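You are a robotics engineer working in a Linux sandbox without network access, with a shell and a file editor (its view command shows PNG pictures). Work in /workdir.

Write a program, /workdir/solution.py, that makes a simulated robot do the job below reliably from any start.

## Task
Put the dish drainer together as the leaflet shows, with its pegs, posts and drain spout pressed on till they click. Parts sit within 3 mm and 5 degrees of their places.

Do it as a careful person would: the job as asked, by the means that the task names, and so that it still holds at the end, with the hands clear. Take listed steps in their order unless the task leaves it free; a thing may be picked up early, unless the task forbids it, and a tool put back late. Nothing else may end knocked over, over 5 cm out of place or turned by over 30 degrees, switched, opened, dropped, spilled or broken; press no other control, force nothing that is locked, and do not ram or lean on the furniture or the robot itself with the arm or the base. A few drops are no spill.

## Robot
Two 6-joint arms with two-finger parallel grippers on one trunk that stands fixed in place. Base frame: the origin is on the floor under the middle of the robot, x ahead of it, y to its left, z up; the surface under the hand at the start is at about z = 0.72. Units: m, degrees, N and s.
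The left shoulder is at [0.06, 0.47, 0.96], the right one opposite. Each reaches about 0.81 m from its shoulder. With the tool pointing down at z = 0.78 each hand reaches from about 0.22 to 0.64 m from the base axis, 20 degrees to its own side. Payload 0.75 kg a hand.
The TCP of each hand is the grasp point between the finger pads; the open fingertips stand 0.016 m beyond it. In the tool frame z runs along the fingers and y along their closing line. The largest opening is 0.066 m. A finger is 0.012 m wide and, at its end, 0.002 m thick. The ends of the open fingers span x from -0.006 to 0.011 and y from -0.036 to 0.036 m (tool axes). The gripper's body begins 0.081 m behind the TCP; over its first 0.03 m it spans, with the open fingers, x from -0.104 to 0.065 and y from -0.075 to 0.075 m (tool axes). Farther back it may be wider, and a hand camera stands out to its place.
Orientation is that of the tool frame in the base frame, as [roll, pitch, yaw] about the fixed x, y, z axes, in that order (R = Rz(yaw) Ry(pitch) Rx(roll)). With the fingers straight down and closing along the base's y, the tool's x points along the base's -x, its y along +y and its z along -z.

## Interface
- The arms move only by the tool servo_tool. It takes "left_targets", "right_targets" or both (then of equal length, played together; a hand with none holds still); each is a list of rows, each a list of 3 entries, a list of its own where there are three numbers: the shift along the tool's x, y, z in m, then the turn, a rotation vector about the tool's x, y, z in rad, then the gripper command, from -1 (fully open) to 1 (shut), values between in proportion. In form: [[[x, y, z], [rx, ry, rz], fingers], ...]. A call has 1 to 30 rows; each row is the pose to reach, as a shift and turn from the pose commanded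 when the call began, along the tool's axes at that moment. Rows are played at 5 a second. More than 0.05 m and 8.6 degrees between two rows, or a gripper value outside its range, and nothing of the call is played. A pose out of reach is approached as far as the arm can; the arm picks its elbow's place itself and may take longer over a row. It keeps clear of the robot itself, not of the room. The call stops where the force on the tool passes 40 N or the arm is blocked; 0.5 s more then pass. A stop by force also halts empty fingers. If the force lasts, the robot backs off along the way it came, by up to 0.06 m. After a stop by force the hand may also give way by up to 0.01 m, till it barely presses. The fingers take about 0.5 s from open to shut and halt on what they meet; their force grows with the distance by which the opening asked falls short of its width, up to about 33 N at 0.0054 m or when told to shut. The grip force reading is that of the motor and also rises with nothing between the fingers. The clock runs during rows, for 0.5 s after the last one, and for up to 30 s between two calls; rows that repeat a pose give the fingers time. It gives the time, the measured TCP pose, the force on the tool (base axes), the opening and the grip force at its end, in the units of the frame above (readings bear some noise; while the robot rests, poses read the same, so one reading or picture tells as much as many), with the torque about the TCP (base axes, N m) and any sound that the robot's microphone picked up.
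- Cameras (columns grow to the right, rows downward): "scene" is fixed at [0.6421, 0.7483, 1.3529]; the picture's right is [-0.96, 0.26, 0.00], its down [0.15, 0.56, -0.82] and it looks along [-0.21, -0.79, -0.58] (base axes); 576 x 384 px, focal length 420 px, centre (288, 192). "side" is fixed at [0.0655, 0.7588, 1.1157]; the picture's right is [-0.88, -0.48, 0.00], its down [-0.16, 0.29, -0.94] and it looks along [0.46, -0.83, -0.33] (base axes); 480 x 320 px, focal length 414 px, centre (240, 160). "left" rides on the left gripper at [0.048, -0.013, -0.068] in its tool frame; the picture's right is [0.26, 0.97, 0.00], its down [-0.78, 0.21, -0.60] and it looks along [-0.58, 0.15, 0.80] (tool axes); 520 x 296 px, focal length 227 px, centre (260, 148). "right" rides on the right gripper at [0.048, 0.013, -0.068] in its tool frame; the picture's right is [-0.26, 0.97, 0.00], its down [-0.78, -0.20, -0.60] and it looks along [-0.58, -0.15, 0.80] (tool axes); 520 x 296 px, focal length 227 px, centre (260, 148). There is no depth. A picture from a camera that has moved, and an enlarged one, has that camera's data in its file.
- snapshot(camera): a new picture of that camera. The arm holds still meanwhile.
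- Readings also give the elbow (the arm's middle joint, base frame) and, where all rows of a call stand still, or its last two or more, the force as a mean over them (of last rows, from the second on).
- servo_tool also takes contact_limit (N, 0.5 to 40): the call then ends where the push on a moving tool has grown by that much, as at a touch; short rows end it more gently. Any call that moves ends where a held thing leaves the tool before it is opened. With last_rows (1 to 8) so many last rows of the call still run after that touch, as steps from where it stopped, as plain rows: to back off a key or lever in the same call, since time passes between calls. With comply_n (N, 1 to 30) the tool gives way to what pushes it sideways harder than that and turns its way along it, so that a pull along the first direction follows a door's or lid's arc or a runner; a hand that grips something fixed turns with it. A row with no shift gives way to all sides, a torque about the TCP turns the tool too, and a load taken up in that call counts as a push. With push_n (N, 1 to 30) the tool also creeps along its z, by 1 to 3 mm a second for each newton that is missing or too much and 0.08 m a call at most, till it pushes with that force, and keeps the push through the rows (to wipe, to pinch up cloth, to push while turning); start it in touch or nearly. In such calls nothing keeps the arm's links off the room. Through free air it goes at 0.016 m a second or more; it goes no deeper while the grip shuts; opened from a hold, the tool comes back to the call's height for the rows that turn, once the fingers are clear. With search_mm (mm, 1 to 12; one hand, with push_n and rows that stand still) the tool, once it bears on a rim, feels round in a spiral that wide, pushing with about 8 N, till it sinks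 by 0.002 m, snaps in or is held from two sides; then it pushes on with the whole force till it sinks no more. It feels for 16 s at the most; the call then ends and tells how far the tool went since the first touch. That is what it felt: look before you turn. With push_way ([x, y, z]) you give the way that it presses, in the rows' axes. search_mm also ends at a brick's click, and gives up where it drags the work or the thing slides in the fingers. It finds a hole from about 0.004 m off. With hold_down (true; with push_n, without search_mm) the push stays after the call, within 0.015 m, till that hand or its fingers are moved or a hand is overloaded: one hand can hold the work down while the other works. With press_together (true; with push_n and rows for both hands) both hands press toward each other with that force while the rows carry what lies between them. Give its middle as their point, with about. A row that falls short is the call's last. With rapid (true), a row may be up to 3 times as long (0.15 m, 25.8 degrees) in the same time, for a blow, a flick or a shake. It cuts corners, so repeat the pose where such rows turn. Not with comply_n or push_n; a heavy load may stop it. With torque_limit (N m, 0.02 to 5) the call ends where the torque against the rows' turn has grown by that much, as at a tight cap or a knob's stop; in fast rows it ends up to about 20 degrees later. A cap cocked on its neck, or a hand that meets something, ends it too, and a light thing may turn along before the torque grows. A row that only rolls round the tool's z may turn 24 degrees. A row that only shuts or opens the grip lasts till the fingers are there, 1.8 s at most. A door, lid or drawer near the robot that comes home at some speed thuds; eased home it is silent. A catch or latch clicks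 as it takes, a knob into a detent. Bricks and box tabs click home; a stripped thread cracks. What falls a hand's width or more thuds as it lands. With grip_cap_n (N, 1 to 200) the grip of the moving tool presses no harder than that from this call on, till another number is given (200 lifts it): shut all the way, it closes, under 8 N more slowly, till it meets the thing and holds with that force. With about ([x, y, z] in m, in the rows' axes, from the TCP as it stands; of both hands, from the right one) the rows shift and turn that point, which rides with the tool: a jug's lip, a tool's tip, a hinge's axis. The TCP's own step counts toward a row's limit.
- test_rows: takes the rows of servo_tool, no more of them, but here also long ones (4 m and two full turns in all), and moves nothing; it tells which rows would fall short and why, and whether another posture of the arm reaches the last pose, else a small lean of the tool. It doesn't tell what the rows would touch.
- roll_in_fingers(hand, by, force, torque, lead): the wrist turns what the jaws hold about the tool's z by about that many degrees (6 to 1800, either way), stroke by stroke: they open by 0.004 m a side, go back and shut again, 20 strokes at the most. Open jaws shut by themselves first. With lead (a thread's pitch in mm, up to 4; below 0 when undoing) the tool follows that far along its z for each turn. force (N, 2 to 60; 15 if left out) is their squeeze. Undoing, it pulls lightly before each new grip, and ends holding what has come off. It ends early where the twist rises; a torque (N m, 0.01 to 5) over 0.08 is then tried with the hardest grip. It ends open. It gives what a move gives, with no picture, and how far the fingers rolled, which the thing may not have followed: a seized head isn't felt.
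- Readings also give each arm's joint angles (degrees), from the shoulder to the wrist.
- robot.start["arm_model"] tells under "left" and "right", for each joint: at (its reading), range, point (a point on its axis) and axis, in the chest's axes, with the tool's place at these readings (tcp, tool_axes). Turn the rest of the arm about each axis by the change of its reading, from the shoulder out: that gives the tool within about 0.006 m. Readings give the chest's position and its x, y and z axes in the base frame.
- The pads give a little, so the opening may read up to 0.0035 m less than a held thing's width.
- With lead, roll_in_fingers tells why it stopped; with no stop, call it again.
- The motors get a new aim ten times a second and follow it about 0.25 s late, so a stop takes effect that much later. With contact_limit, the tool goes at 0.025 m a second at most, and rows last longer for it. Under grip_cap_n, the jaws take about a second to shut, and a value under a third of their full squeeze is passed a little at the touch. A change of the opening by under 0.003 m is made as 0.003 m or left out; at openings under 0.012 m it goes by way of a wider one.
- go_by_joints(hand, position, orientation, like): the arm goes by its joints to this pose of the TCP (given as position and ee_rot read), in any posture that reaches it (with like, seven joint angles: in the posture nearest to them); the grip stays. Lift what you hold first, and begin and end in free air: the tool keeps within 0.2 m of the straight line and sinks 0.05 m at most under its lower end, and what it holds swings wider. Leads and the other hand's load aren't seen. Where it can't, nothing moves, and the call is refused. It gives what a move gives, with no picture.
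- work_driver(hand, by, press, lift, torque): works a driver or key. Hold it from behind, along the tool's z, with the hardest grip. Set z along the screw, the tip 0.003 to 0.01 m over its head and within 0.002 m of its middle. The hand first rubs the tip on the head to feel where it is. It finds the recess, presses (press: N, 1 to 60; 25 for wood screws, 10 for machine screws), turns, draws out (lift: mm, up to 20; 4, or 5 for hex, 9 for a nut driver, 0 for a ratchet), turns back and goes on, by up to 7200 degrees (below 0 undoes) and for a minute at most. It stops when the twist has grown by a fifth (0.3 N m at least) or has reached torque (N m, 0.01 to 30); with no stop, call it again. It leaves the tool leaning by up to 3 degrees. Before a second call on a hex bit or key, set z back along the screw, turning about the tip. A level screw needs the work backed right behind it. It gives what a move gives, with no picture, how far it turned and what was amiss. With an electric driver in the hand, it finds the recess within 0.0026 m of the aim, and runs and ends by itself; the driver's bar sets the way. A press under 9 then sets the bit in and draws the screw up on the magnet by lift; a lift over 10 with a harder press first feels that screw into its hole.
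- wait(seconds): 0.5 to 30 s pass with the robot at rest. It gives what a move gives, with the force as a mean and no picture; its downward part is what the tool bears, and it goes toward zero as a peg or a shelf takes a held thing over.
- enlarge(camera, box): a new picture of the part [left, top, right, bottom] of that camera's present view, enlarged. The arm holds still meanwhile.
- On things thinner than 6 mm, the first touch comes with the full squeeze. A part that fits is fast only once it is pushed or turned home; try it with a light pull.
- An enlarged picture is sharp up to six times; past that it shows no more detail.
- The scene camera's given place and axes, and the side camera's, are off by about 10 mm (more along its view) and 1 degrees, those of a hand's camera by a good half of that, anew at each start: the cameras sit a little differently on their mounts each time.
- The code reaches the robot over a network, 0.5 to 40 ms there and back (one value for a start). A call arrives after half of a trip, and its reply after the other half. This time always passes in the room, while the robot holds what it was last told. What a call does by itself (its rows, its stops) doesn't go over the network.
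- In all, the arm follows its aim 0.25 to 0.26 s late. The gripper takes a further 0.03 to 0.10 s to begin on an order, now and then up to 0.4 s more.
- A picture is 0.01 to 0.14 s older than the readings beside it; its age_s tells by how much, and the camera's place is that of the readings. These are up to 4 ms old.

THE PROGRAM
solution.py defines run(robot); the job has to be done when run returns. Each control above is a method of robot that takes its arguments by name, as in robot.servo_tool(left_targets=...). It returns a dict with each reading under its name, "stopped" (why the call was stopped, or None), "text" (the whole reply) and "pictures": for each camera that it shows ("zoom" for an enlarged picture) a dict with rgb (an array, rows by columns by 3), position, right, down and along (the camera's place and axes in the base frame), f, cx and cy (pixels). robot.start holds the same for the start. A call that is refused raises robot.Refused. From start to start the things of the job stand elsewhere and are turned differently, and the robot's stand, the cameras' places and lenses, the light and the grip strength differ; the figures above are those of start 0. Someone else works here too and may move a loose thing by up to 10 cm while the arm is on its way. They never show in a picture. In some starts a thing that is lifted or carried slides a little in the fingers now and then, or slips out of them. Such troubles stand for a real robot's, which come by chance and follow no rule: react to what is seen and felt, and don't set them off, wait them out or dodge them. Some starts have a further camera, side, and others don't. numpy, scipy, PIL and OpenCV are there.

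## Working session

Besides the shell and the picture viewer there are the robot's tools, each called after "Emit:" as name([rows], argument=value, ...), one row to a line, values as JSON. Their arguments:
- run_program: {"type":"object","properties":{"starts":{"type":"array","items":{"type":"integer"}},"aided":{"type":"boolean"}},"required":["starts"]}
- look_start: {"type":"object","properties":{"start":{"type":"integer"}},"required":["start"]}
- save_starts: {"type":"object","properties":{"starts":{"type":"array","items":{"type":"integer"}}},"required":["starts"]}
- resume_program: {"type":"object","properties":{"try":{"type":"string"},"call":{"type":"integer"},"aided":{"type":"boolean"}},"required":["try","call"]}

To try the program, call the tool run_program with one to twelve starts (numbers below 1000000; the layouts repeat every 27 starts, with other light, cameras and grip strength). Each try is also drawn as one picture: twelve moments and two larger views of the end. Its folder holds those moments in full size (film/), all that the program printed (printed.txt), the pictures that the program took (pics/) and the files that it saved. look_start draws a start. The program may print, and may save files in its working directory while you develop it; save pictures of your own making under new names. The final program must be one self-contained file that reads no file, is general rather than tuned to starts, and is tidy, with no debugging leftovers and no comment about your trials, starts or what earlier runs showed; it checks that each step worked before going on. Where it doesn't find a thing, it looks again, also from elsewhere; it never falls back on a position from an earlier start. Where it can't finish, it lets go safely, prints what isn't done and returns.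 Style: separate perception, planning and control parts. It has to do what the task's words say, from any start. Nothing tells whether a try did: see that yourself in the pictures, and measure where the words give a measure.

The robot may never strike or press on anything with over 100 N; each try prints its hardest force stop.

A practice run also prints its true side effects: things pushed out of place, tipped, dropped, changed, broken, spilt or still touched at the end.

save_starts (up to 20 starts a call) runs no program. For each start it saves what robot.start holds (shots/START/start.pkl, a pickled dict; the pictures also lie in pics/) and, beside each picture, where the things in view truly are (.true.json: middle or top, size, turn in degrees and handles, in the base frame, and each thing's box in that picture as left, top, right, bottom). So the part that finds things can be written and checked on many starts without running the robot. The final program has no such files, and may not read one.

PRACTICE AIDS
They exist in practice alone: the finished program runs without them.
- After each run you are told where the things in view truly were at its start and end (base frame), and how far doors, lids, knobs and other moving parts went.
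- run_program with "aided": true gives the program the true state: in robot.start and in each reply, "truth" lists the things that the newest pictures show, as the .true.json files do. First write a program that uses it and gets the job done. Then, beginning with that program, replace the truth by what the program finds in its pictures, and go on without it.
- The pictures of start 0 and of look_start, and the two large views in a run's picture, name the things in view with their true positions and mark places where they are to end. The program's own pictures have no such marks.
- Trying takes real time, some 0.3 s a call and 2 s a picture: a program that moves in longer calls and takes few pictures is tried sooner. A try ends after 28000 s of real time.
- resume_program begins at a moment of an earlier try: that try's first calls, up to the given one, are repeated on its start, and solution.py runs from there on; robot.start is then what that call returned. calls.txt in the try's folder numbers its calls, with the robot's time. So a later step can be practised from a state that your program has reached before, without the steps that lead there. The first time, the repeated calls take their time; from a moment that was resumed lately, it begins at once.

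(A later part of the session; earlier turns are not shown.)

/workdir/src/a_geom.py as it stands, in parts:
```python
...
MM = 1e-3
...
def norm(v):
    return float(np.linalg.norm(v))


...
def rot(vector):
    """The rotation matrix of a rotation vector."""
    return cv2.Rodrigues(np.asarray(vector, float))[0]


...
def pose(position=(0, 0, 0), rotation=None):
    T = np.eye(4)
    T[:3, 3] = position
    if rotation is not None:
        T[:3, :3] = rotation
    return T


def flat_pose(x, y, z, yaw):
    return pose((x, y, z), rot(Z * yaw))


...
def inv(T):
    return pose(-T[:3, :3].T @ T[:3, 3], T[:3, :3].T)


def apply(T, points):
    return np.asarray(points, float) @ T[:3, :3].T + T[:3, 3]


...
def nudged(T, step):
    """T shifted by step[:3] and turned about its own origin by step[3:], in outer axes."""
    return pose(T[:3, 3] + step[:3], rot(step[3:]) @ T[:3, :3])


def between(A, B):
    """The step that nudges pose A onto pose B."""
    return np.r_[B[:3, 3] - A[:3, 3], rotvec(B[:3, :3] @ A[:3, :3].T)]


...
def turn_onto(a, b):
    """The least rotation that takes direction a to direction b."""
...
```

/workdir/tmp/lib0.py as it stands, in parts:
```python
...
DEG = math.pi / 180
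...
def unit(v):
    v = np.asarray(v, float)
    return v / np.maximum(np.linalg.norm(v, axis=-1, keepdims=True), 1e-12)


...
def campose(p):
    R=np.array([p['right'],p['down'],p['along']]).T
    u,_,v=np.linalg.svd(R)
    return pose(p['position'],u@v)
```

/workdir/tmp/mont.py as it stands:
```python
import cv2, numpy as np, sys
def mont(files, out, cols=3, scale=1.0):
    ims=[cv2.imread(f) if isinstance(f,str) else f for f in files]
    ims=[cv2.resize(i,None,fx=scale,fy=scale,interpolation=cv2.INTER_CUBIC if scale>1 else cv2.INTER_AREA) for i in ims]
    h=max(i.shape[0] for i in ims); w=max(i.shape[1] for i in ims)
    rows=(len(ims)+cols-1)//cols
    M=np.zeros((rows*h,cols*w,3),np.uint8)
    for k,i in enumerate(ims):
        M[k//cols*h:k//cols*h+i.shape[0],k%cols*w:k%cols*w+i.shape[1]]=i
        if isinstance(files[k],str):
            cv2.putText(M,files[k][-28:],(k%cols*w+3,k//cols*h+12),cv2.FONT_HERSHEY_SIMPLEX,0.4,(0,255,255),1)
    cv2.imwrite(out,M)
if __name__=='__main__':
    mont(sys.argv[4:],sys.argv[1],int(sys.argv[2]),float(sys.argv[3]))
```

View /workdir/tmp/a.png

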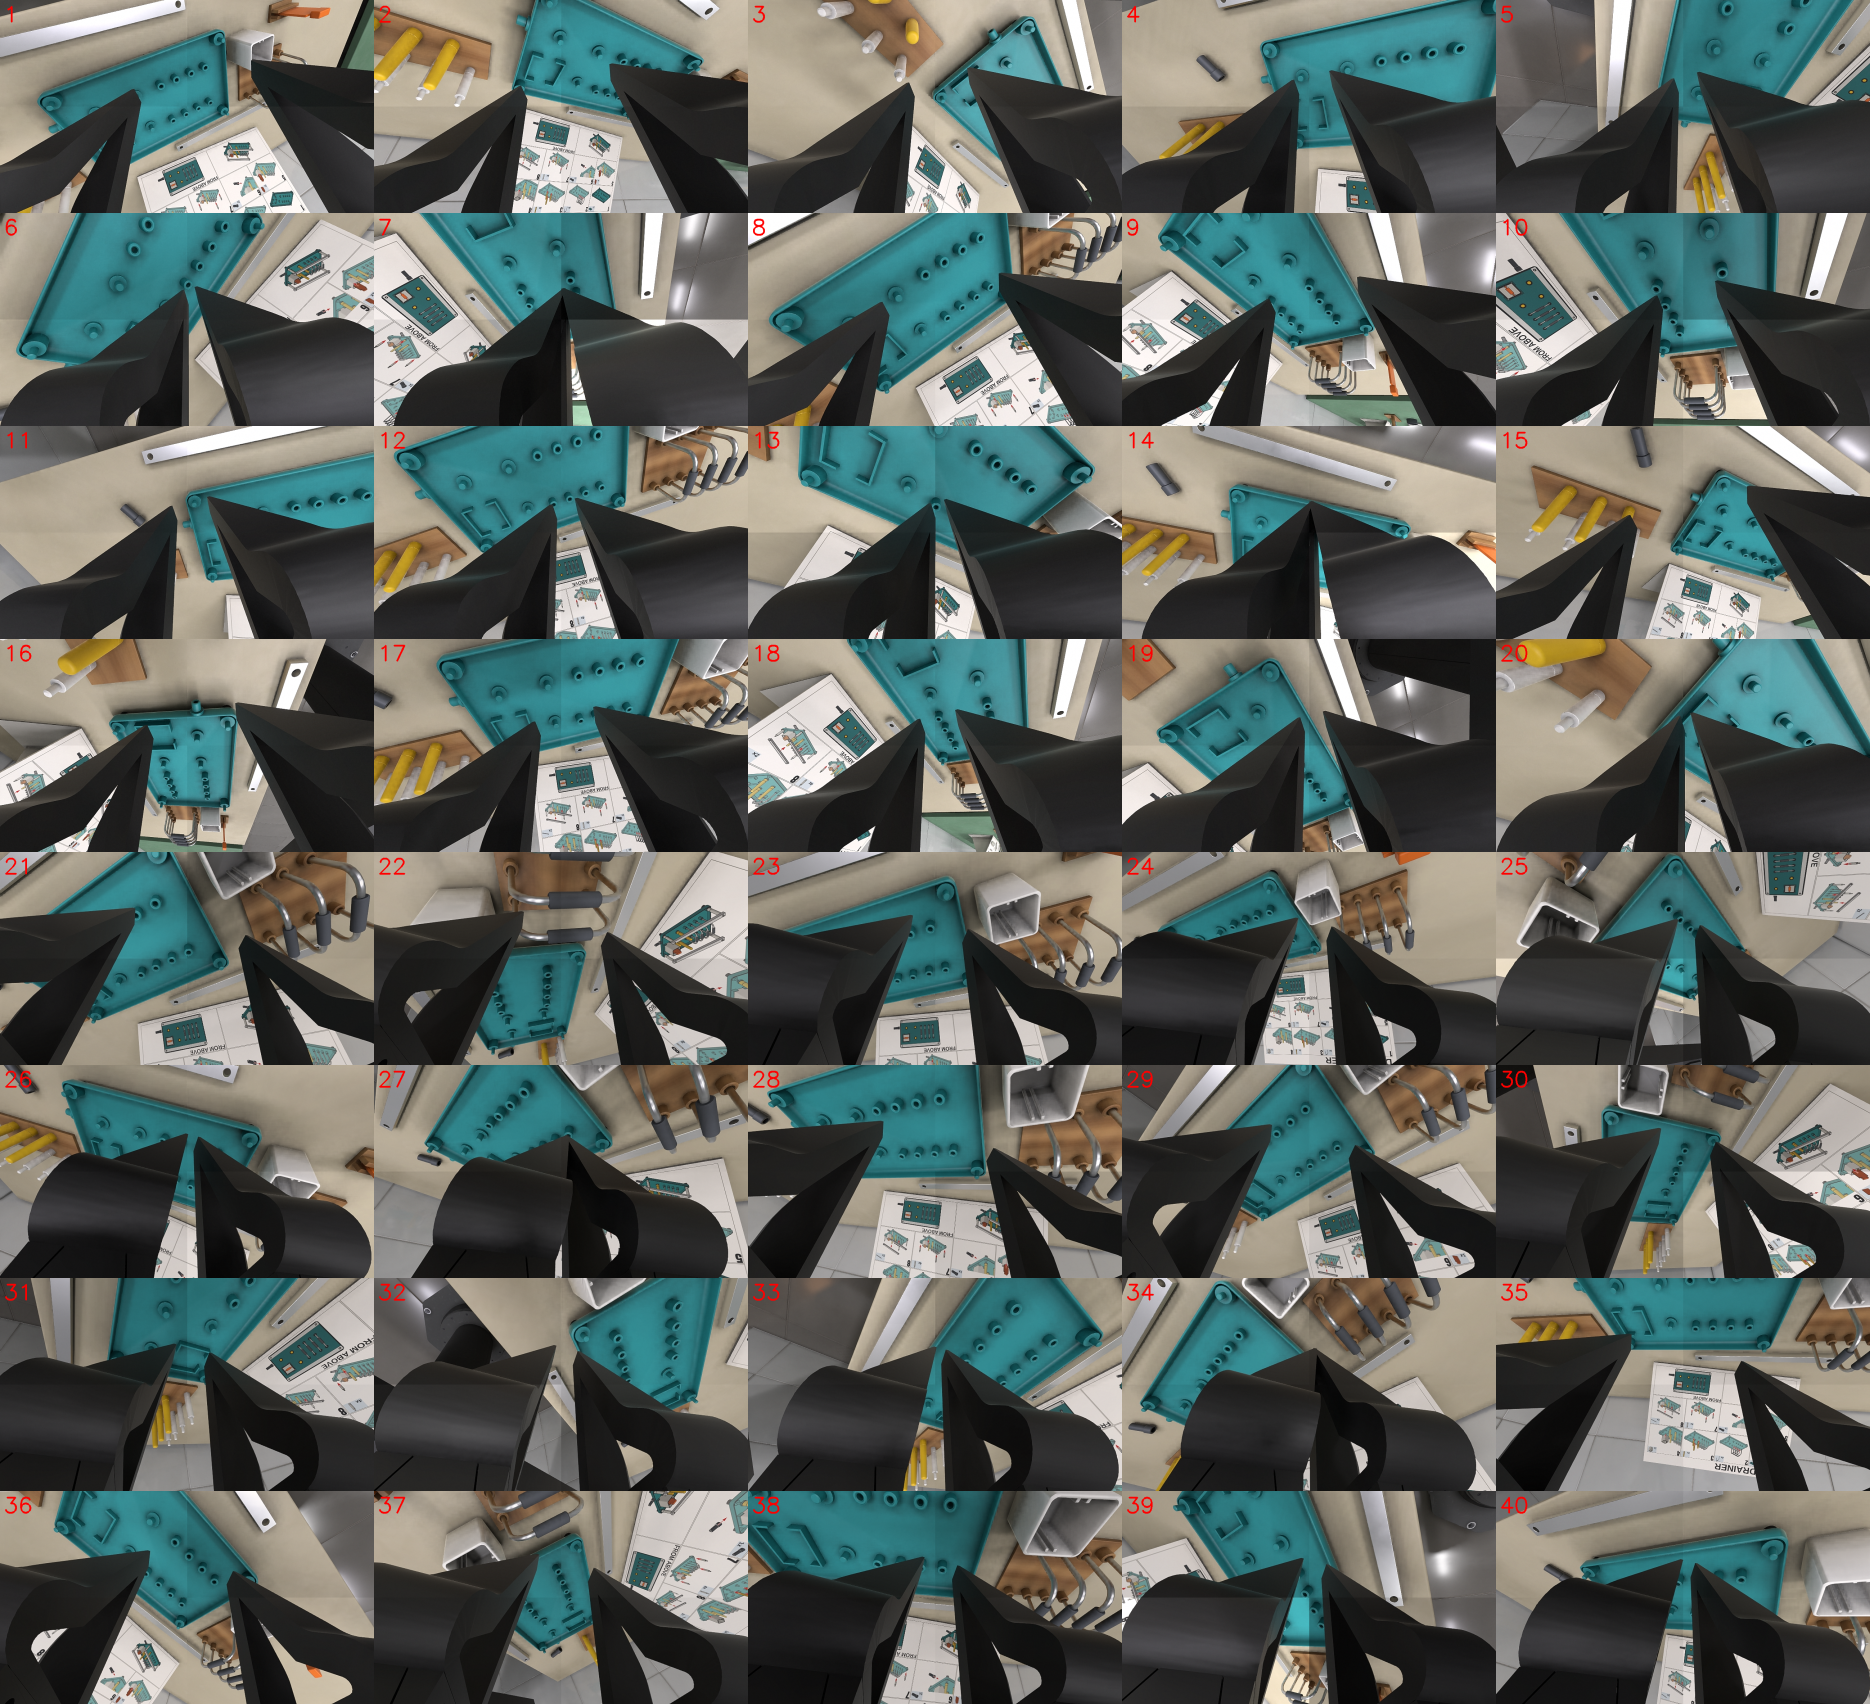

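View /workdir/tmp/b.png

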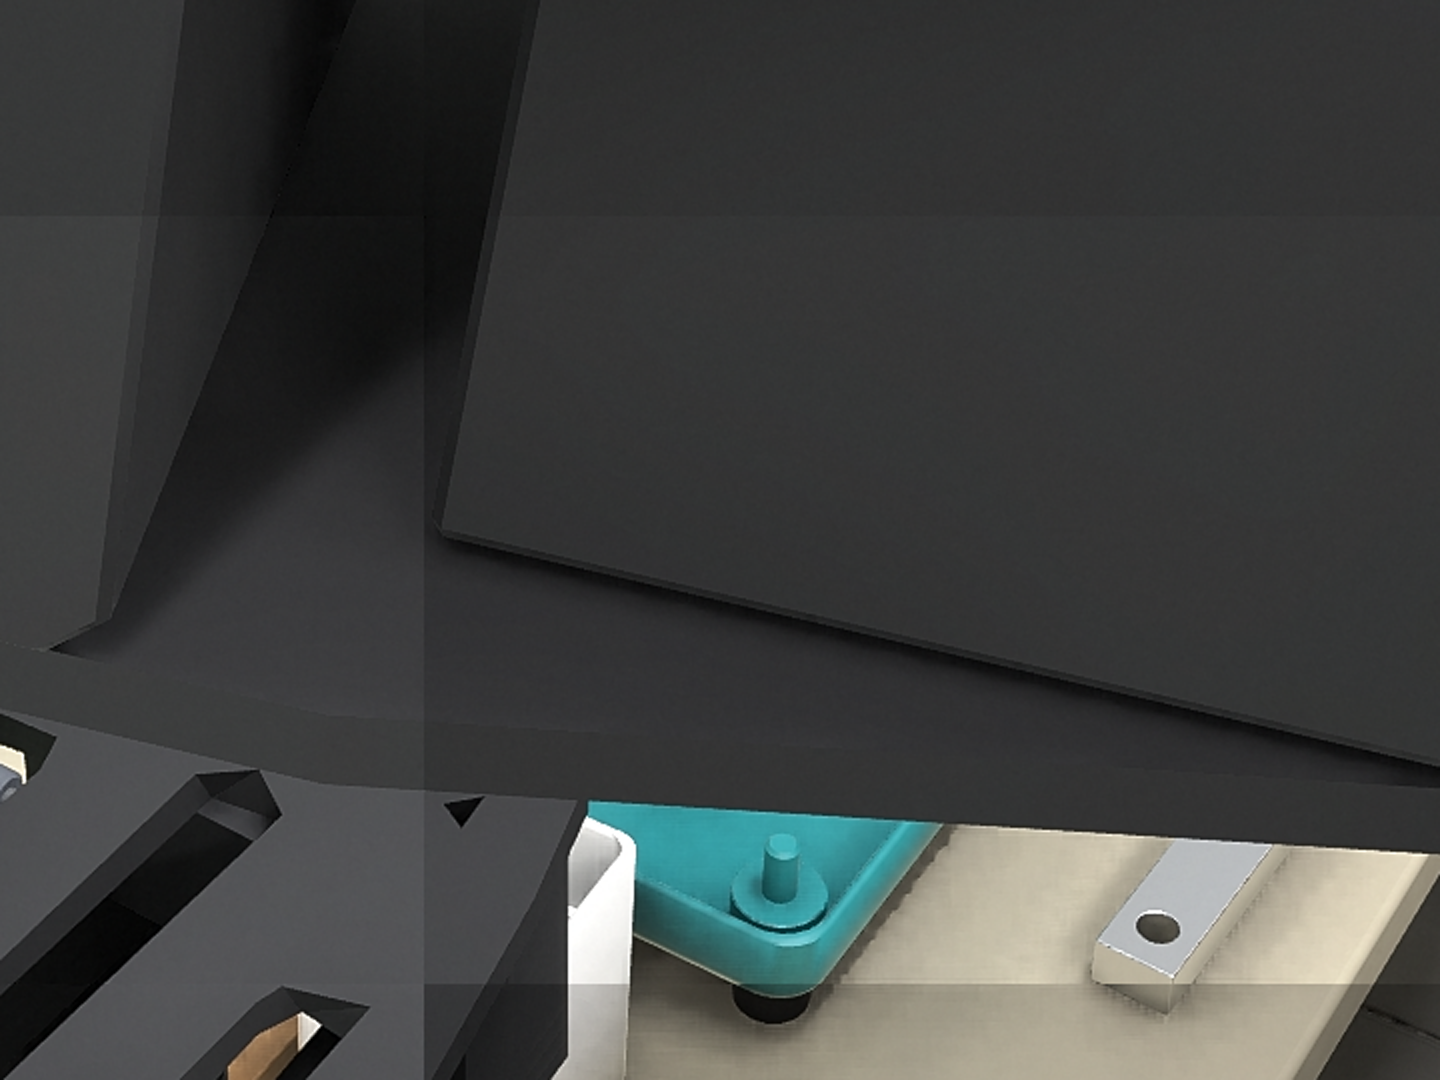

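```bash
cd /workdir/tmp; python3 - <<'E'
from lib0 import *
import json
np.set_printoptions(precision=1,suppress=True,linewidth=200)
def bp(f,pts,z):
    p=json.load(open(f)); C=campose(p); pts=np.array(pts,float)
    d=np.c_[(pts-[p['cx'],p['cy']])/p['f'],np.ones(len(pts))]@C[:3,:3].T
    return C[:3,3]+d*((z+0.72-C[2,3])/d[:,2])[:,None]
f='../runs/003_start2/pics/009_zoom.json'
c=bp(f,[(290,25),(482,90),(309,302),(90,204)],0.05); o=c.mean(0); print(c*1000,o)
y=unit(c[2]+c[3]-c[0]-c[1]); x=np.cross(y,Z); R=np.array([x,y,Z]); print(math.atan2(x[1],x[0])/DEG)
for n,pts,z in [('corner',[(290,25),(482,90),(309,302),(90,204)],.05),('peg',[(275,118),(405,104),(364,151)],.035),('sock',[(238,149),(217,171),(193,193),(169,216),(340,190),(320,213),(298,238),(275,264)],.03),('frame',[(311,55),(375,77),(345,108),(276,89)],.025),('nip',[(445,76)],.028)]:
    print(n,((bp(f,pts,z)-o)@R.T*1000)[:,:2].tolist().__repr__()[:0],np.round((bp(f,pts,z)-o)@R.T*1000)[:,:2].tolist())
E
python3 - <<'E'
import cv2,numpy as np,pickle
from mont import mont
L,M,tr=pickle.load(open('../runs/005_start2/log.pkl','rb'))
def g(i,x0,y0,x1,y1,s,gam=1):
    im=L[i]['pic']['rgb'][y0:y1,x0:x1,::-1]
    return cv2.resize((255*(im/255.)**gam).astype(np.uint8),None,fx=s,fy=s,interpolation=cv2.INTER_CUBIC)
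mont([g(13,120,0,620,300,1.8),g(19,80,40,580,340,1.8),g(3,300,150,800,450,1.8,0.5),g(28,300,100,800,400,1.8,0.5)],'a.png',2,1)
E
```

```text
[[ 580.3 -204.7  770. ]
 [ 399.2 -204.1  770. ]
 [ 398.3   88.5  770. ]
 [ 578.4   89.1  770. ]] [ 0.5 -0.1  0.8]
0.2742442045181955
corner  [[91.0, -147.0], [-91.0, -146.0], [-90.0, 147.0], [90.0, 146.0]]
peg  [[41.0, -37.0], [-39.0, -113.0], [-39.0, -37.0]]
sock  [[48.0, 9.0], [47.0, 42.0], [48.0, 75.0], [48.0, 107.0], [-43.0, 10.0], [-43.0, 42.0], [-43.0, 76.0], [-43.0, 108.0]]
frame  [[69.0, -149.0], [6.0, -149.0], [6.0, -94.0], [68.0, -86.0]]
nip  [[-46.0, -180.0]]
```

View /workdir/tmp/a.png

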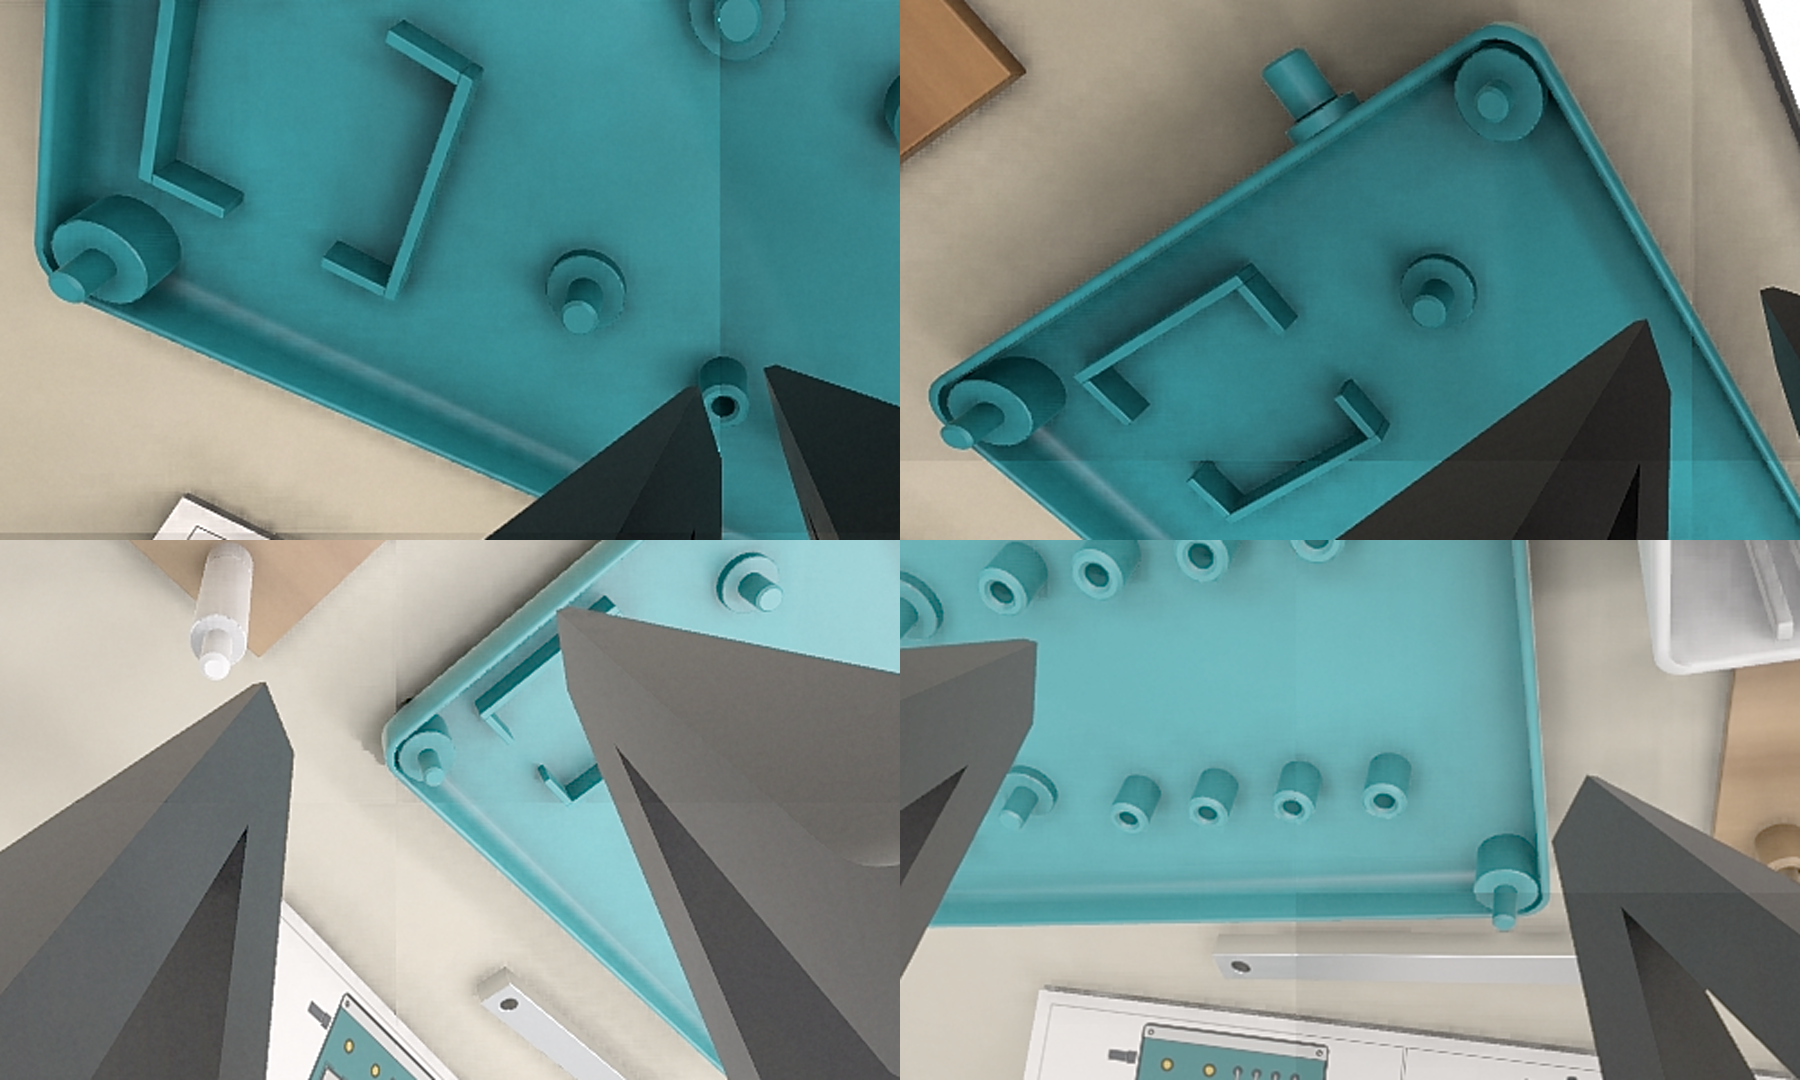

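```bash
cd /workdir; cat > exp/eng0.py <<'E'
NONE, TEAL, YELLOW, ORANGE, WOOD, WHITE, METAL, GREY, BLACK = range(9)

def frame_along(a,b):
    a,b=np.asarray(a,float),np.asarray(b,float)
    return pose((a+b)/2,turn_onto(Z,b-a))

class Shape:
    def __init__(self):
        self._e=[]; self._s=[]; self.paint=NONE
    def edge(self,p,t,r=0.0):
        p=np.atleast_2d(p); n=len(p)
        self._e.append(np.c_[p*MM,np.broadcast_to(unit(t),(n,3)),np.broadcast_to(r,n)*MM,np.full(n,self.paint)])
    def line(self,a,b,n,ra=0.0,rb=None):
        a,b=np.asarray(a,float),np.asarray(b,float); s=(np.arange(n)+0.5)/max(n,1)
        r=ra+((ra if rb is None else rb)-ra)*s
        for sign in ((1,-1) if ra else (1,)):
            self.edge(a+s[:,None]*(b-a),b-a,sign*r)
    def arc(self,c,u,v,radius,n,r=0.0,span=2*math.pi):
        a=((np.arange(n)+0.5)/n*span)[:,None]
        for sign in ((1,-1) if r else (1,)):
            self.edge(np.asarray(c)+radius*(np.cos(a)*u+np.sin(a)*v),np.cos(a)*v-np.sin(a)*u,sign*r)
    def ring(self,c,radius,n,axis=Z):
        R=turn_onto(Z,axis); self.arc(c,R[:,0],R[:,1],radius,n)
    def solid(self,T,half,round_):
        self._s.append((pose(T[:3,3]*MM,T[:3,:3]),np.asarray(half,float)*MM,round_,self.paint))
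    def rod(self,a,b,r,n=0,rb=None):
        a,b=np.asarray(a,float),np.asarray(b,float)
        if n: self.line(a,b,n,r,rb)
        k=1 if rb is None else 4
        for i in range(k):
            rr=r if rb is None else r+(rb-r)*(i+1)/k
            self.solid(frame_along(a+(b-a)*i/k,a+(b-a)*(i+1)/k),(rr,rr,norm(b-a)/k/2),True)
    def block(self,lo,hi,n=(0,0,0)):
        lo,hi=np.minimum(lo,hi).astype(float),np.maximum(lo,hi).astype(float)
        self.solid(pose((lo+hi)/2),(hi-lo)/2,False)
        for k in range(3):
            if n[k]:
                for pick in itertools.product((lo,hi),repeat=2):
                    a=lo.copy(); i,j=(k+1)%3,(k+2)%3
                    a[i],a[j]=pick[0][i],pick[1][j]; b=a.copy(); b[k]=hi[k]
                    self.line(a,b,n[k])
    def outline(self,hx,hy,z,corner,n,r=0.0):
        for s in (1,-1):
            self.line((corner-hx,s*hy,z),(hx-corner,s*hy,z),n[0],r)
            self.line((s*hx,corner-hy,z),(s*hx,hy-corner,z),n[1],r)
            for t in (1,-1):
                self.arc((s*(hx-corner),t*(hy-corner),z),s*X,t*Y,corner,n[2],r,math.pi/2)
    def done(self):
        e=np.vstack(self._e)
        self.points,self.tangents,self.radii,self.paints=e[:,:3],e[:,3:6],e[:,6],e[:,7].astype(int)
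        self.frames,self.halves,self.round,self.solid_paints=(np.array(c) for c in zip(*self._s))
        self.to_solid=np.array([inv(T) for T in self.frames])
        return self
    def contour(self,eye):
        v=eye-self.points; t=self.tangents
        v=v-t*np.sum(v*t,1,keepdims=True); d=np.linalg.norm(v,axis=1,keepdims=True); v=v/np.maximum(d,1e-9)
        r=self.radii[:,None]; s=np.minimum(np.abs(r)/np.maximum(d,1e-9),1)
        return self.points+np.abs(r)*s*v+r*np.sqrt(1-s*s)*np.cross(t,v)
    def hit(self,eye,rays,shrink=0.0):
        """first t along each ray, and the paint"""
        best=np.full(len(rays),np.inf); paint=np.zeros(len(rays),int)
        c=self.frames[:,:3,3]-eye; reach=np.sum(self.halves**2,1)
        along=c@unit(rays).T
        m,n=np.nonzero(np.sum(c*c,1)[:,None]-along*np.abs(along)<reach[:,None]*1.01+ 2*np.where(np.sum(c*c,1)<reach,reach,0)[:,None])
        if not len(m): return best,paint
        half=np.maximum(self.halves-shrink,1e-4)
        o=((self.to_solid[:,:3,:3]@eye+self.to_solid[:,:3,3])/half)[m]
        d=np.einsum('kij,kj->ki',self.to_solid[m,:3,:3],rays[n])/half[m]
        d[np.abs(d)<1e-9]=1e-9
        lo,hi=(-np.sign(d)-o)/d,(np.sign(d)-o)/d
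        a=np.sum(d[:,:2]**2,1); b=np.sum(o[:,:2]*d[:,:2],1); disc=b*b-a*(np.sum(o[:,:2]**2,1)-1)
        root=np.sign(disc)*np.sqrt(np.abs(disc)); rd=self.round[m]
        lo[rd,:2]=((-b-root)/a)[rd,None]; hi[rd,:2]=((-b+root)/a)[rd,None]
        t=lo.max(1); ok=(t<hi.min(1))&(t>0)
        order=np.nonzero(ok)[0]; order=order[np.argsort(-t[order])]
        best[n[order]]=t[order]; paint[n[order]]=self.solid_paints[m[order]]
        return best,paint

def classify(rgb):
    r,g,b=(rgb[...,k].astype(np.float32)+4 for k in range(3))
    out=np.zeros(r.shape,np.uint8)
    out[np.maximum(np.maximum(r,g),b)<62]=BLACK
    warm=(b<0.62*r)&(g<0.95*r)&(r>45)
    out[warm&(g<0.82*r)]=WOOD
    out[warm&(b<0.42*r)&(g-b>0.62*(r-b))]=YELLOW
    out[warm&(g<0.58*r)&(g-b<0.5*(r-b))]=ORANGE
    out[(r<0.68*g)&(r<0.7*b)]=TEAL
    return out

class Tile:
    def __init__(self,rgb,f,cx,cy):
        self.rgb=rgb; self.f=f; self.centre=np.array([cx,cy])-0.5
        self.smooth=cv2.GaussianBlur(rgb.astype(np.float32),(0,0),0.7)
        self.size=np.array(rgb.shape[1::-1])
    def project(self,local):
        return local[:,:2]/np.maximum(local[:,2:],1e-3)*self.f+self.centre
    def rays(self,uv):
        return np.c_[(uv-self.centre)/self.f,np.ones(len(uv))]
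    def sample(self,uv):
        uv=uv.astype(np.float32)
        return cv2.remap(self.smooth,uv[...,0],uv[...,1],cv2.INTER_LINEAR,borderMode=cv2.BORDER_REPLICATE)

def cast(things,eye,rays,shrink=0.0):
    best=np.full(len(rays),np.inf); paint=np.zeros(len(rays),int)
    for shape,T in things:
        t,p=shape.hit(apply(inv(T),eye),rays@T[:3,:3],shrink)
        nearer=t<best; best[nearer]=t[nearer]; paint[nearer]=p[nearer]
    return best,paint

def measure(tile,C,things,reach,coarse=False,K=3):
    eye=C[:3,3]; P=[];Tn=[];own=[];idx=[];pa=[]
    for k,(shape,T) in enumerate(things):
        P.append(apply(T,shape.contour(apply(inv(T),eye)))); Tn.append(shape.tangents@T[:3,:3].T)
        own.append(np.full(len(P[-1]),k)); idx.append(np.arange(len(P[-1]))); pa.append(shape.paints)
    P,Tn,own,idx,pa=map(np.concatenate,(P,Tn,own,idx,pa))
    L=(P-eye)@C[:3,:3]; uv=tile.project(L)
    plane=np.cross(unit(L),Tn@C[:3,:3])
    keep=np.nonzero((L[:,2]>0.02)&np.all((uv>3)&(uv<tile.size-4),1)&(np.linalg.norm(plane,axis=1)>0.2))[0]
    keep=keep[cast(things,eye,P[keep]-eye,0.35*MM)[0]>1]
    if len(keep)==0: return None
    P,L,uv,plane,own,idx,pa=(a[keep] for a in (P,L,uv,plane,own,idx,pa))
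    n=unit(plane[:,:2]); t=n[:,::-1]*[1,-1]
    off=np.maximum(2.0,tile.f*1.0*MM/L[:,2:])
    sides=[cast(things,eye,tile.rays(uv+s*off*n)@C[:3,:3].T)[1] for s in (-1,1)]
    s=np.arange(-reach-3,reach+4.0)
    grid=uv[:,None]+s[None,:,None]*n[:,None]
    prof=sum(tile.sample(grid+k*t[:,None]) for k in (-1.2,0,1.2))/3
    cls=classify(prof)
    g=np.linalg.norm(prof[:,2:]-prof[:,:-2],axis=2)
    a,b,c=g[:,1:-3],g[:,2:-2],g[:,3:-1]
    level=prof[:,3:-3].max(2)+25
    strength=np.clip((b/level-0.035)/0.15,0,1)*(b>a)*(b>=c)
    strength*=np.all((grid[:,3:-3]>1)&(grid[:,3:-3]<tile.size-2),2)
    seen=(cls[:,1:-5],cls[:,5:-1])
    for want,got in zip(sides,seen):
        want=want[:,None]
        strength*=np.where((want==TEAL)!=(got==TEAL),0.0,1)
        strength*=np.where((want==YELLOW)!=(got==YELLOW),0.2,1)
        strength*=np.where((got==BLACK)&(want!=GREY)&(want!=BLACK),0.0,1)
    if coarse: strength*=((sides[0]==TEAL)!=(sides[1]==TEAL))[:,None]
    pos=s[3:-3]+np.clip(0.5*(a-c)/np.minimum(a-2*b+c,-1e-6),-.5,.5)
    top=np.argsort(-(strength*(1+0.001*b)),1)[:,:K]
    pos=np.take_along_axis(pos,top,1); strength=np.take_along_axis(strength,top,1)
    grad=np.c_[n,-np.sum(n*L[:,:2],1)/L[:,2]]*tile.f/L[:,2:]@C[:3,:3].T
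    return dict(P=P,uv=uv,n=n,own=own,idx=idx,pos=pos,strength=strength,grad=grad,tile=tile)

def assign(m,pred,sigma):
    w=m['strength']*np.exp(-0.5*((m['pos']-pred[:,None])/sigma)**2)
    tot=w.sum(1)
    return (w*m['pos']).sum(1)/np.maximum(tot,1e-12), tot/(tot+0.15)

def fit_cam(tiles,C,things,stages):
    C0=C
    for reach,coarse,sigmas in stages:
        ms=[m for m in (measure(t,C,things,reach,coarse) for t in tiles) if m]
        m={k:np.concatenate([x[k] for x in ms]) for k in ms[0] if k!='tile'}
        J=-np.c_[m['grad'],np.cross(m['P']-C[:3,3],m['grad'])]
        d=np.zeros(6); W0=np.diag(1/np.array([.008]*3+[3*DEG]*3)**2); e0=between(C,C0)
        for sg in sigmas:
            tg,w=assign(m,J@d,sg); w2=w/sg**2/4
            H=(J.T*w2)@J
            d=np.linalg.solve(H+W0,(J.T*w2)@tg+W0@e0)
        C=nudged(C,d)
    return C,ms,H,(w>0.5).mean(),np.sqrt(np.average((tg-J@d)**2,weights=w))

def draw(ms,scale=1,offs=None):
    out=[]
    for m in ms:
        im=cv2.resize(m['tile'].rgb[:,:,::-1],None,fx=scale,fy=scale,interpolation=cv2.INTER_CUBIC)
        tg,w=assign(m,np.zeros(len(m['uv'])),1.0)
        for p,ww in zip(m['uv'],w):
            cv2.circle(im,tuple(np.round((p+0.5)*scale-0.5).astype(int)),1,(0,255,0) if ww>0.5 else (0,0,255),-1)
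        out.append(im)
    return out
E
cat > exp/models0.py <<'E'
PAR=dict(rimx=103,rimy=160,rimz=32,rimr=1.6,rimc=14,botx=99,boty=156,botz=16,botr=4,floor=15,
 cx=90,cy=147,cbr=11,cbz=34,csr=4,csz=49,
 px=40,py1=-37,py2=-113,pbr=11,pbz=20,psr=4.7,psz=35,
 sx=45,sy0=10,sdy=32.5,sr=7,sz=29,shr=3.9,shz=28,
 fx=38,fy=-110,fo=32,fz=26,fw=2,fgap=14,
 nx=-45,nz=24,nr=6.3,ny=-181,nbr=9.5,nby=-166,
 hx=45,hr=3.2,hz=88,hb=20,hsr=6,hsl=20,
 gr0=9.5,gz=16,gr1=7.2,gz1=95,
 wr=8,wz=72,wpr=4,wpz=87.5,
 rl=157,rw=10,rh=12.5,rhx=147,rhr=5,
 uw=28,uh=74,ur=1.2,uc=5,ugap=4,urib=22,uribz=68,
 dw=24.5,dt=2,dz=72,dgw=14,dgt=6,dh=92,
 qr0=10.5,qr1=8.5,ql=25,qs=7,
 bx0=-20,bx1=72,by0=-105,by1=105,bz=8,
 kx=62,ky=68,kz=8,kr=7,ksz=22)
def tray(p):
    s=Shape(); s.paint=TEAL; fl=p['floor']
    s.outline(p['rimx'],p['rimy'],p['rimz'],p['rimc'],(24,38,4),p['rimr'])
    s.outline(p['botx'],p['boty'],p['botz'],p['rimc']-3,(16,26,3),p['botr'])
    hx,hy,top=p['rimx']+p['rimr'],p['rimy']+p['rimr'],p['rimz']+p['rimr']*0.7; c=p['rimc']+p['rimr']; lo=p['botz']-1
    e=0.5
    s.block((-hx+2,-hy+c,lo),(hx-2,hy-c,fl)); s.block((-hx+c,-hy+2,lo),(hx-c,hy-2,fl))
    s.block((-hx+6,-hy+6,lo-3),(hx-6,hy-6,fl))
    for a in (1,-1):
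        s.block((a*(hx-e),-hy+c,lo),(a*(hx-2*p['rimr']+e),hy-c,top)); s.block((-hx+c,a*(hy-e),lo),(hx-c,a*(hy-2*p['rimr']+e),top))
        s.block((a*(hx-e),-hy+c,lo),(a*(hx-6),hy-c,top-10)); s.block((-hx+c,a*(hy-e),lo),(hx-c,a*(hy-6),top-10))
        for b in (1,-1):
            s.rod((a*(hx-c),b*(hy-c),lo),(a*(hx-c),b*(hy-c),min(top,p['cbz'])-1),c-1)
            x,y=a*p['cx'],b*p['cy']
            s.rod((x,y,fl),(x,y,p['cbz']),p['cbr'],3); s.ring((x,y,p['cbz']),p['cbr'],16)
            s.rod((x,y,p['cbz']),(x,y,p['csz']),p['csr'],4); s.ring((x,y,p['csz']),p['csr']-0.4,10)
        for k in range(4):
            x,y=a*p['sx'],p['sy0']+k*p['sdy']
            s.rod((x,y,fl),(x,y,p['sz']),p['sr'],3); s.ring((x,y,p['sz']),p['sr']-0.2,12); s.ring((x,y,p['sz']),p['shr'],10); s.ring((x,y,fl),p['sr'],10)
        x,y,o,w=p['fx'],p['fy'],p['fo'],p['fw']
        s.block((x-o,y+a*o,fl),(x+o,y+a*(o-w),p['fz']),(10,0,0))
        for b in (1,-1):
            s.block((x+b*o,y+a*o,fl),(x+b*(o-w),y+a*p['fgap'],p['fz']),(0,3,0))
    for x,y in ((p['px'],p['py1']),(-p['px'],p['py1']),(-p['px'],p['py2'])):
        s.rod((x,y,fl),(x,y,p['pbz']),p['pbr'],1); s.ring((x,y,p['pbz']),p['pbr']-0.2,16);s.ring((x,y,fl),p['pbr'],12)
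        s.rod((x,y,p['pbz']),(x,y,p['psz']),p['psr'],4); s.ring((x,y,p['psz']),p['psr']-0.4,10)
    x,z=p['nx'],p['nz']
    s.rod((x,-hy+1,z),(x,p['nby'],z),p['nbr'],2); s.ring((x,p['nby'],z),p['nbr'],16,Y)
    s.rod((x,p['nby'],z),(x,p['ny'],z),p['nr'],5); s.ring((x,p['ny'],z),p['nr']-0.4,14,Y)
    return s.done()
def hoop(p):
    s=Shape(); s.paint=METAL; x,z,b,r=p['hx'],p['hz'],p['hb'],p['hr']
    for a in (1,-1):
        s.rod((a*x,0,0),(a*x,0,z-b),r,16)
        s.arc((a*(x-b),0,z-b),a*X,Z,b,7,r,math.pi/2)
        pts=[(a*(x-b+b*math.cos(t)),0,z-b+b*math.sin(t)) for t in np.linspace(0,math.pi/2,5)]
        for u,v in zip(pts,pts[1:]): s.rod(u,v,r-0.3)
    s.rod((b-x,0,z),(x-b,0,z),r)
    s.paint=GREY
    s.rod((-p['hsl'],0,z),(p['hsl'],0,z),p['hsr'],12)
    for a in (1,-1): s.ring((a*p['hsl'],0,z),p['hsr']-0.3,14,X)
    return s.done()
def peg(p):
    s=Shape(); s.paint=YELLOW
    s.rod((0,0,0),(0,0,p['gz']),p['gr0'],4); s.ring((0,0,0),p['gr0']-0.2,18)
    s.rod((0,0,p['gz']),(0,0,p['gz1']),p['gr0'],20,p['gr1'])
    s.arc((0,0,p['gz1']),X,Y,p['gr1']-(100-p['gz1']),14,100-p['gz1'])
    s.rod((0,0,p['gz1']),(0,0,98.3),p['gr1']-1.6);s.rod((0,0,p['gz1']),(0,0,99.8),p['gr1']-4)
    return s.done()
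def post(p):
    s=Shape(); s.paint=WHITE
    s.rod((0,0,0),(0,0,p['wz']),p['wr'],20); s.ring((0,0,0),p['wr']-0.2,18); s.ring((0,0,p['wz']),p['wr']-0.2,18)
    s.rod((0,0,p['wz']),(0,0,p['wpz']),p['wpr'],4); s.ring((0,0,p['wpz']),p['wpr']-0.4,12)
    return s.done()
def rail(p):
    s=Shape(); s.paint=METAL
    s.block((-p['rl'],-p['rw'],0),(p['rl'],p['rw'],p['rh']),(40,5,2))
    for a in (1,-1): s.ring((a*p['rhx'],0,p['rh']),p['rhr'],16)
    return s.done()
def cup(p):
    s=Shape(); s.paint=WHITE; w,h,r,c=p['uw'],p['uh'],p['ur'],p['uc']
    s.outline(w-r,w-r,h,c-r,(10,10,2),r); s.outline(w,w,0,c,(8,8,1))
    for a in (1,-1):
        s.block((a*w,c-w,0),(a*(w-2*r),w-c,h)); s.block((c-w,a*w,0),(w-c,a*(w-2*r),h))
        for b in (1,-1):
            s.line((a*(w-c),b*(w-c),0),(a*(w-c),b*(w-c),h),10,c)
            s.rod((a*(w-c),b*(w-c),0),(a*(w-c),b*(w-c),h-4),c)
            s.block((a*(p['ugap']-1),b*w-b,2),(a*(p['ugap']+1),b*p['urib'],p['uribz']),(1,2,8))
    s.block((2-w,2-w,0),(w-2,w-2,3))
    return s.done()
def divider(p):
    s=Shape(); s.paint=ORANGE
    s.block((-p['dt'],-p['dw'],0),(p['dt'],p['dw'],p['dz']),(1,10,14))
    s.block((-p['dgt'],-p['dgw'],p['dz']),(p['dgt'],p['dgw'],p['dh']),(3,8,5))
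    return s.done()
def spout(p):
    s=Shape(); s.paint=GREY
    s.rod((p['qs'],0,0),(p['ql'],0,0),p['qr0'],8); s.rod((-p['ql'],0,0),(p['qs'],0,0),p['qr1'],12)
    s.ring((p['ql'],0,0),p['qr0']-0.2,20,X); s.ring((p['qs'],0,0),p['qr0']-0.2,16,X); s.ring((-p['ql'],0,0),p['qr1']-0.2,20,X)
    return s.done()
def pegboard(p):
    s=Shape(); s.paint=WOOD
    s.block((p['bx0'],p['by0'],0),(p['bx1'],p['by1'],p['bz']),(12,26,1)); return s.done()
def hoopboard(p):
    s=Shape(); s.paint=WOOD
    s.block((-p['kx'],-p['ky'],0),(p['kx'],p['ky'],p['kz']),(16,18,1))
    for a in (1,-1):
        for k in range(4):
            c=(a*p['hx'],32*k-48)
            s.rod((*c,p['kz']),(*c,p['ksz']),p['kr'],3); s.ring((*c,p['ksz']),p['kr'],10)
    return s.done()
BUILD=dict(tray=tray,hoop=hoop,peg=peg,post=post,rail=rail,cup=cup,divider=divider,spout=spout,pegboard=pegboard,hoopboard=hoopboard)
def world_from_truth(tr):
    W=[]
    for t in tr:
        k=[k for k in ('hoop','peg','post','rail','cup','divider','spout') if k in t['name']][0]
        x,y,z=t['centre']; yaw=t['yaw']*DEG
        if k in('hoop','peg','post','divider'): T=flat_pose(x,y,0.728,0)
        elif k=='spout': T=pose((x,y,0.7298),rot(Z*(yaw+math.pi))@rot(-Y*3*DEG))
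        else: T=flat_pose(x,y,0.72,yaw+(math.pi/2 if k=='cup' else 0))
        W.append([k,T])
        if k=='divider': off=np.array([x-0.4,y-0.28,0])
    W.append(['pegboard',pose(off+[0.534,-0.37,0.72])]); W.append(['hoopboard',pose(off+[0.54,0.232,0.72])])
    W.append(['tray',pose(off+[0.489,-0.058,0.72])])
    return W
def tiles_of(p):
    return [Tile(p['rgb'][j*296:(j+1)*296,i*520:(i+1)*520],453.72,p['cx']-i*520,p['cy']-j*296) for j in range(2) for i in range(2)]
E
cat src/a_geom.py exp/kin0.py exp/eng0.py exp/models0.py > tmp/lib0.py; cd tmp; cat > c1.py <<'E'
from lib0 import *
from mont import mont
import pickle,time
np.set_printoptions(precision=1,suppress=True,linewidth=200)
S={k:f(PAR) for k,f in BUILD.items()}
out={}
for st in (2,1):
    L,M,tr=pickle.load(open(f'../runs/005_start{st}/log.pkl','rb'))
    W=world_from_truth(tr); th=[(S[k],T) for k,T in W]
    Cs=[]
    for i,l in enumerate(L[1:],1):
        t=time.time()
        C0=campose(l['pic']); tl=tiles_of(l['pic'])
        C,ms,H,fr,rms=fit_cam(tl,C0,th[-1:],[(70,True,[40,30,20,15,10]),(25,True,[10,7,5,4]),(8,False,[4,3,2,2,1.5,1.5])])
        e=between(C0,C); Cs.append(C)
        if i%4==0: print(i,l['cam'],e[:3]*1000,e[3:]/DEG,round(fr,2),round(rms,2),round(time.time()-t,2))
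        if st==2 and i==12:
            mont(draw([measure(t,C,th,4) for t in tl],1.8),'a.png',2,1)
    out[st]=dict(W=W,Cs=Cs)
pickle.dump((PAR,out),open('ba.pkl','wb'))
E
python3 c1.py
```

```text
4 right [  4.1 -14.5   3.3] [ 0.7  1.7 -0.2] 0.42 1.31 0.07
8 right [ 3.3 -9.4  1.6] [ 0.1  1.5 -1.2] 0.47 1.43 0.06
12 right [ 1.8 -8.7  1.4] [-0.2  1.2 -0.3] 0.61 1.35 0.06
16 right [  4.1 -11.6  -2. ] [ 1.2  1.2 -0.2] 0.76 1.15 0.07
20 right [ 0.6 -4.   1.5] [-0.9  0.4 -0.1] 0.23 1.38 0.06
24 left [-1.9  6.4  1.7] [-1.4 -1.2 -2.8] 0.33 1.22 0.06
28 left [-4.8 -8.4  3.2] [ 2.2 -2.2 -3.1] 0.56 1.24 0.07
32 left [ 2.4 -5.2  2.6] [ 1.3 -0.9 -4.4] 0.46 1.26 0.06
36 left [ -4.2 -10.5  -0. ] [ 2.5 -2.8 -2.8] 0.61 1.39 0.06
40 left [ 2.9 -1.4  2. ] [-0.2 -1.  -3.2] 0.2 1.41 0.07
4 right [-0.6 -5.3  1.7] [-0.5  3.  -2.3] 0.38 1.39 0.07
8 right [ 5.2 -5.3  6.4] [-0.7  1.9 -3.2] 0.37 1.14 0.07
12 right [-6.5 -1.   0.4] [-0.6  2.4 -2.8] 0.42 1.3 0.05
16 right [ 8.  -8.4  9. ] [-0.2  3.1 -2.8] 0.36 1.25 0.08
20 right [-7.3 -5.5  0.8] [-0.3  1.2 -1.3] 0.15 1.27 0.07
24 left [ 1.   2.9 -3.2] [-2.7  2.3  2.6] 0.24 1.16 0.05
28 left [  2.4 -15.    2.2] [-3.1  1.7  1.6] 0.72 1.14 0.07
32 left [ 4.2 -6.9 -7.2] [-2.3  0.6  2.2] 0.34 0.92 0.07
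36 left [  3.7 -11.5  -2.5] [-2.1  0.1  1.8] 0.41 1.45 0.06
40 left [  2.5 -10.6 -13.2] [-3.2  2.3  2.5] 0.27 1.25 0.07
```

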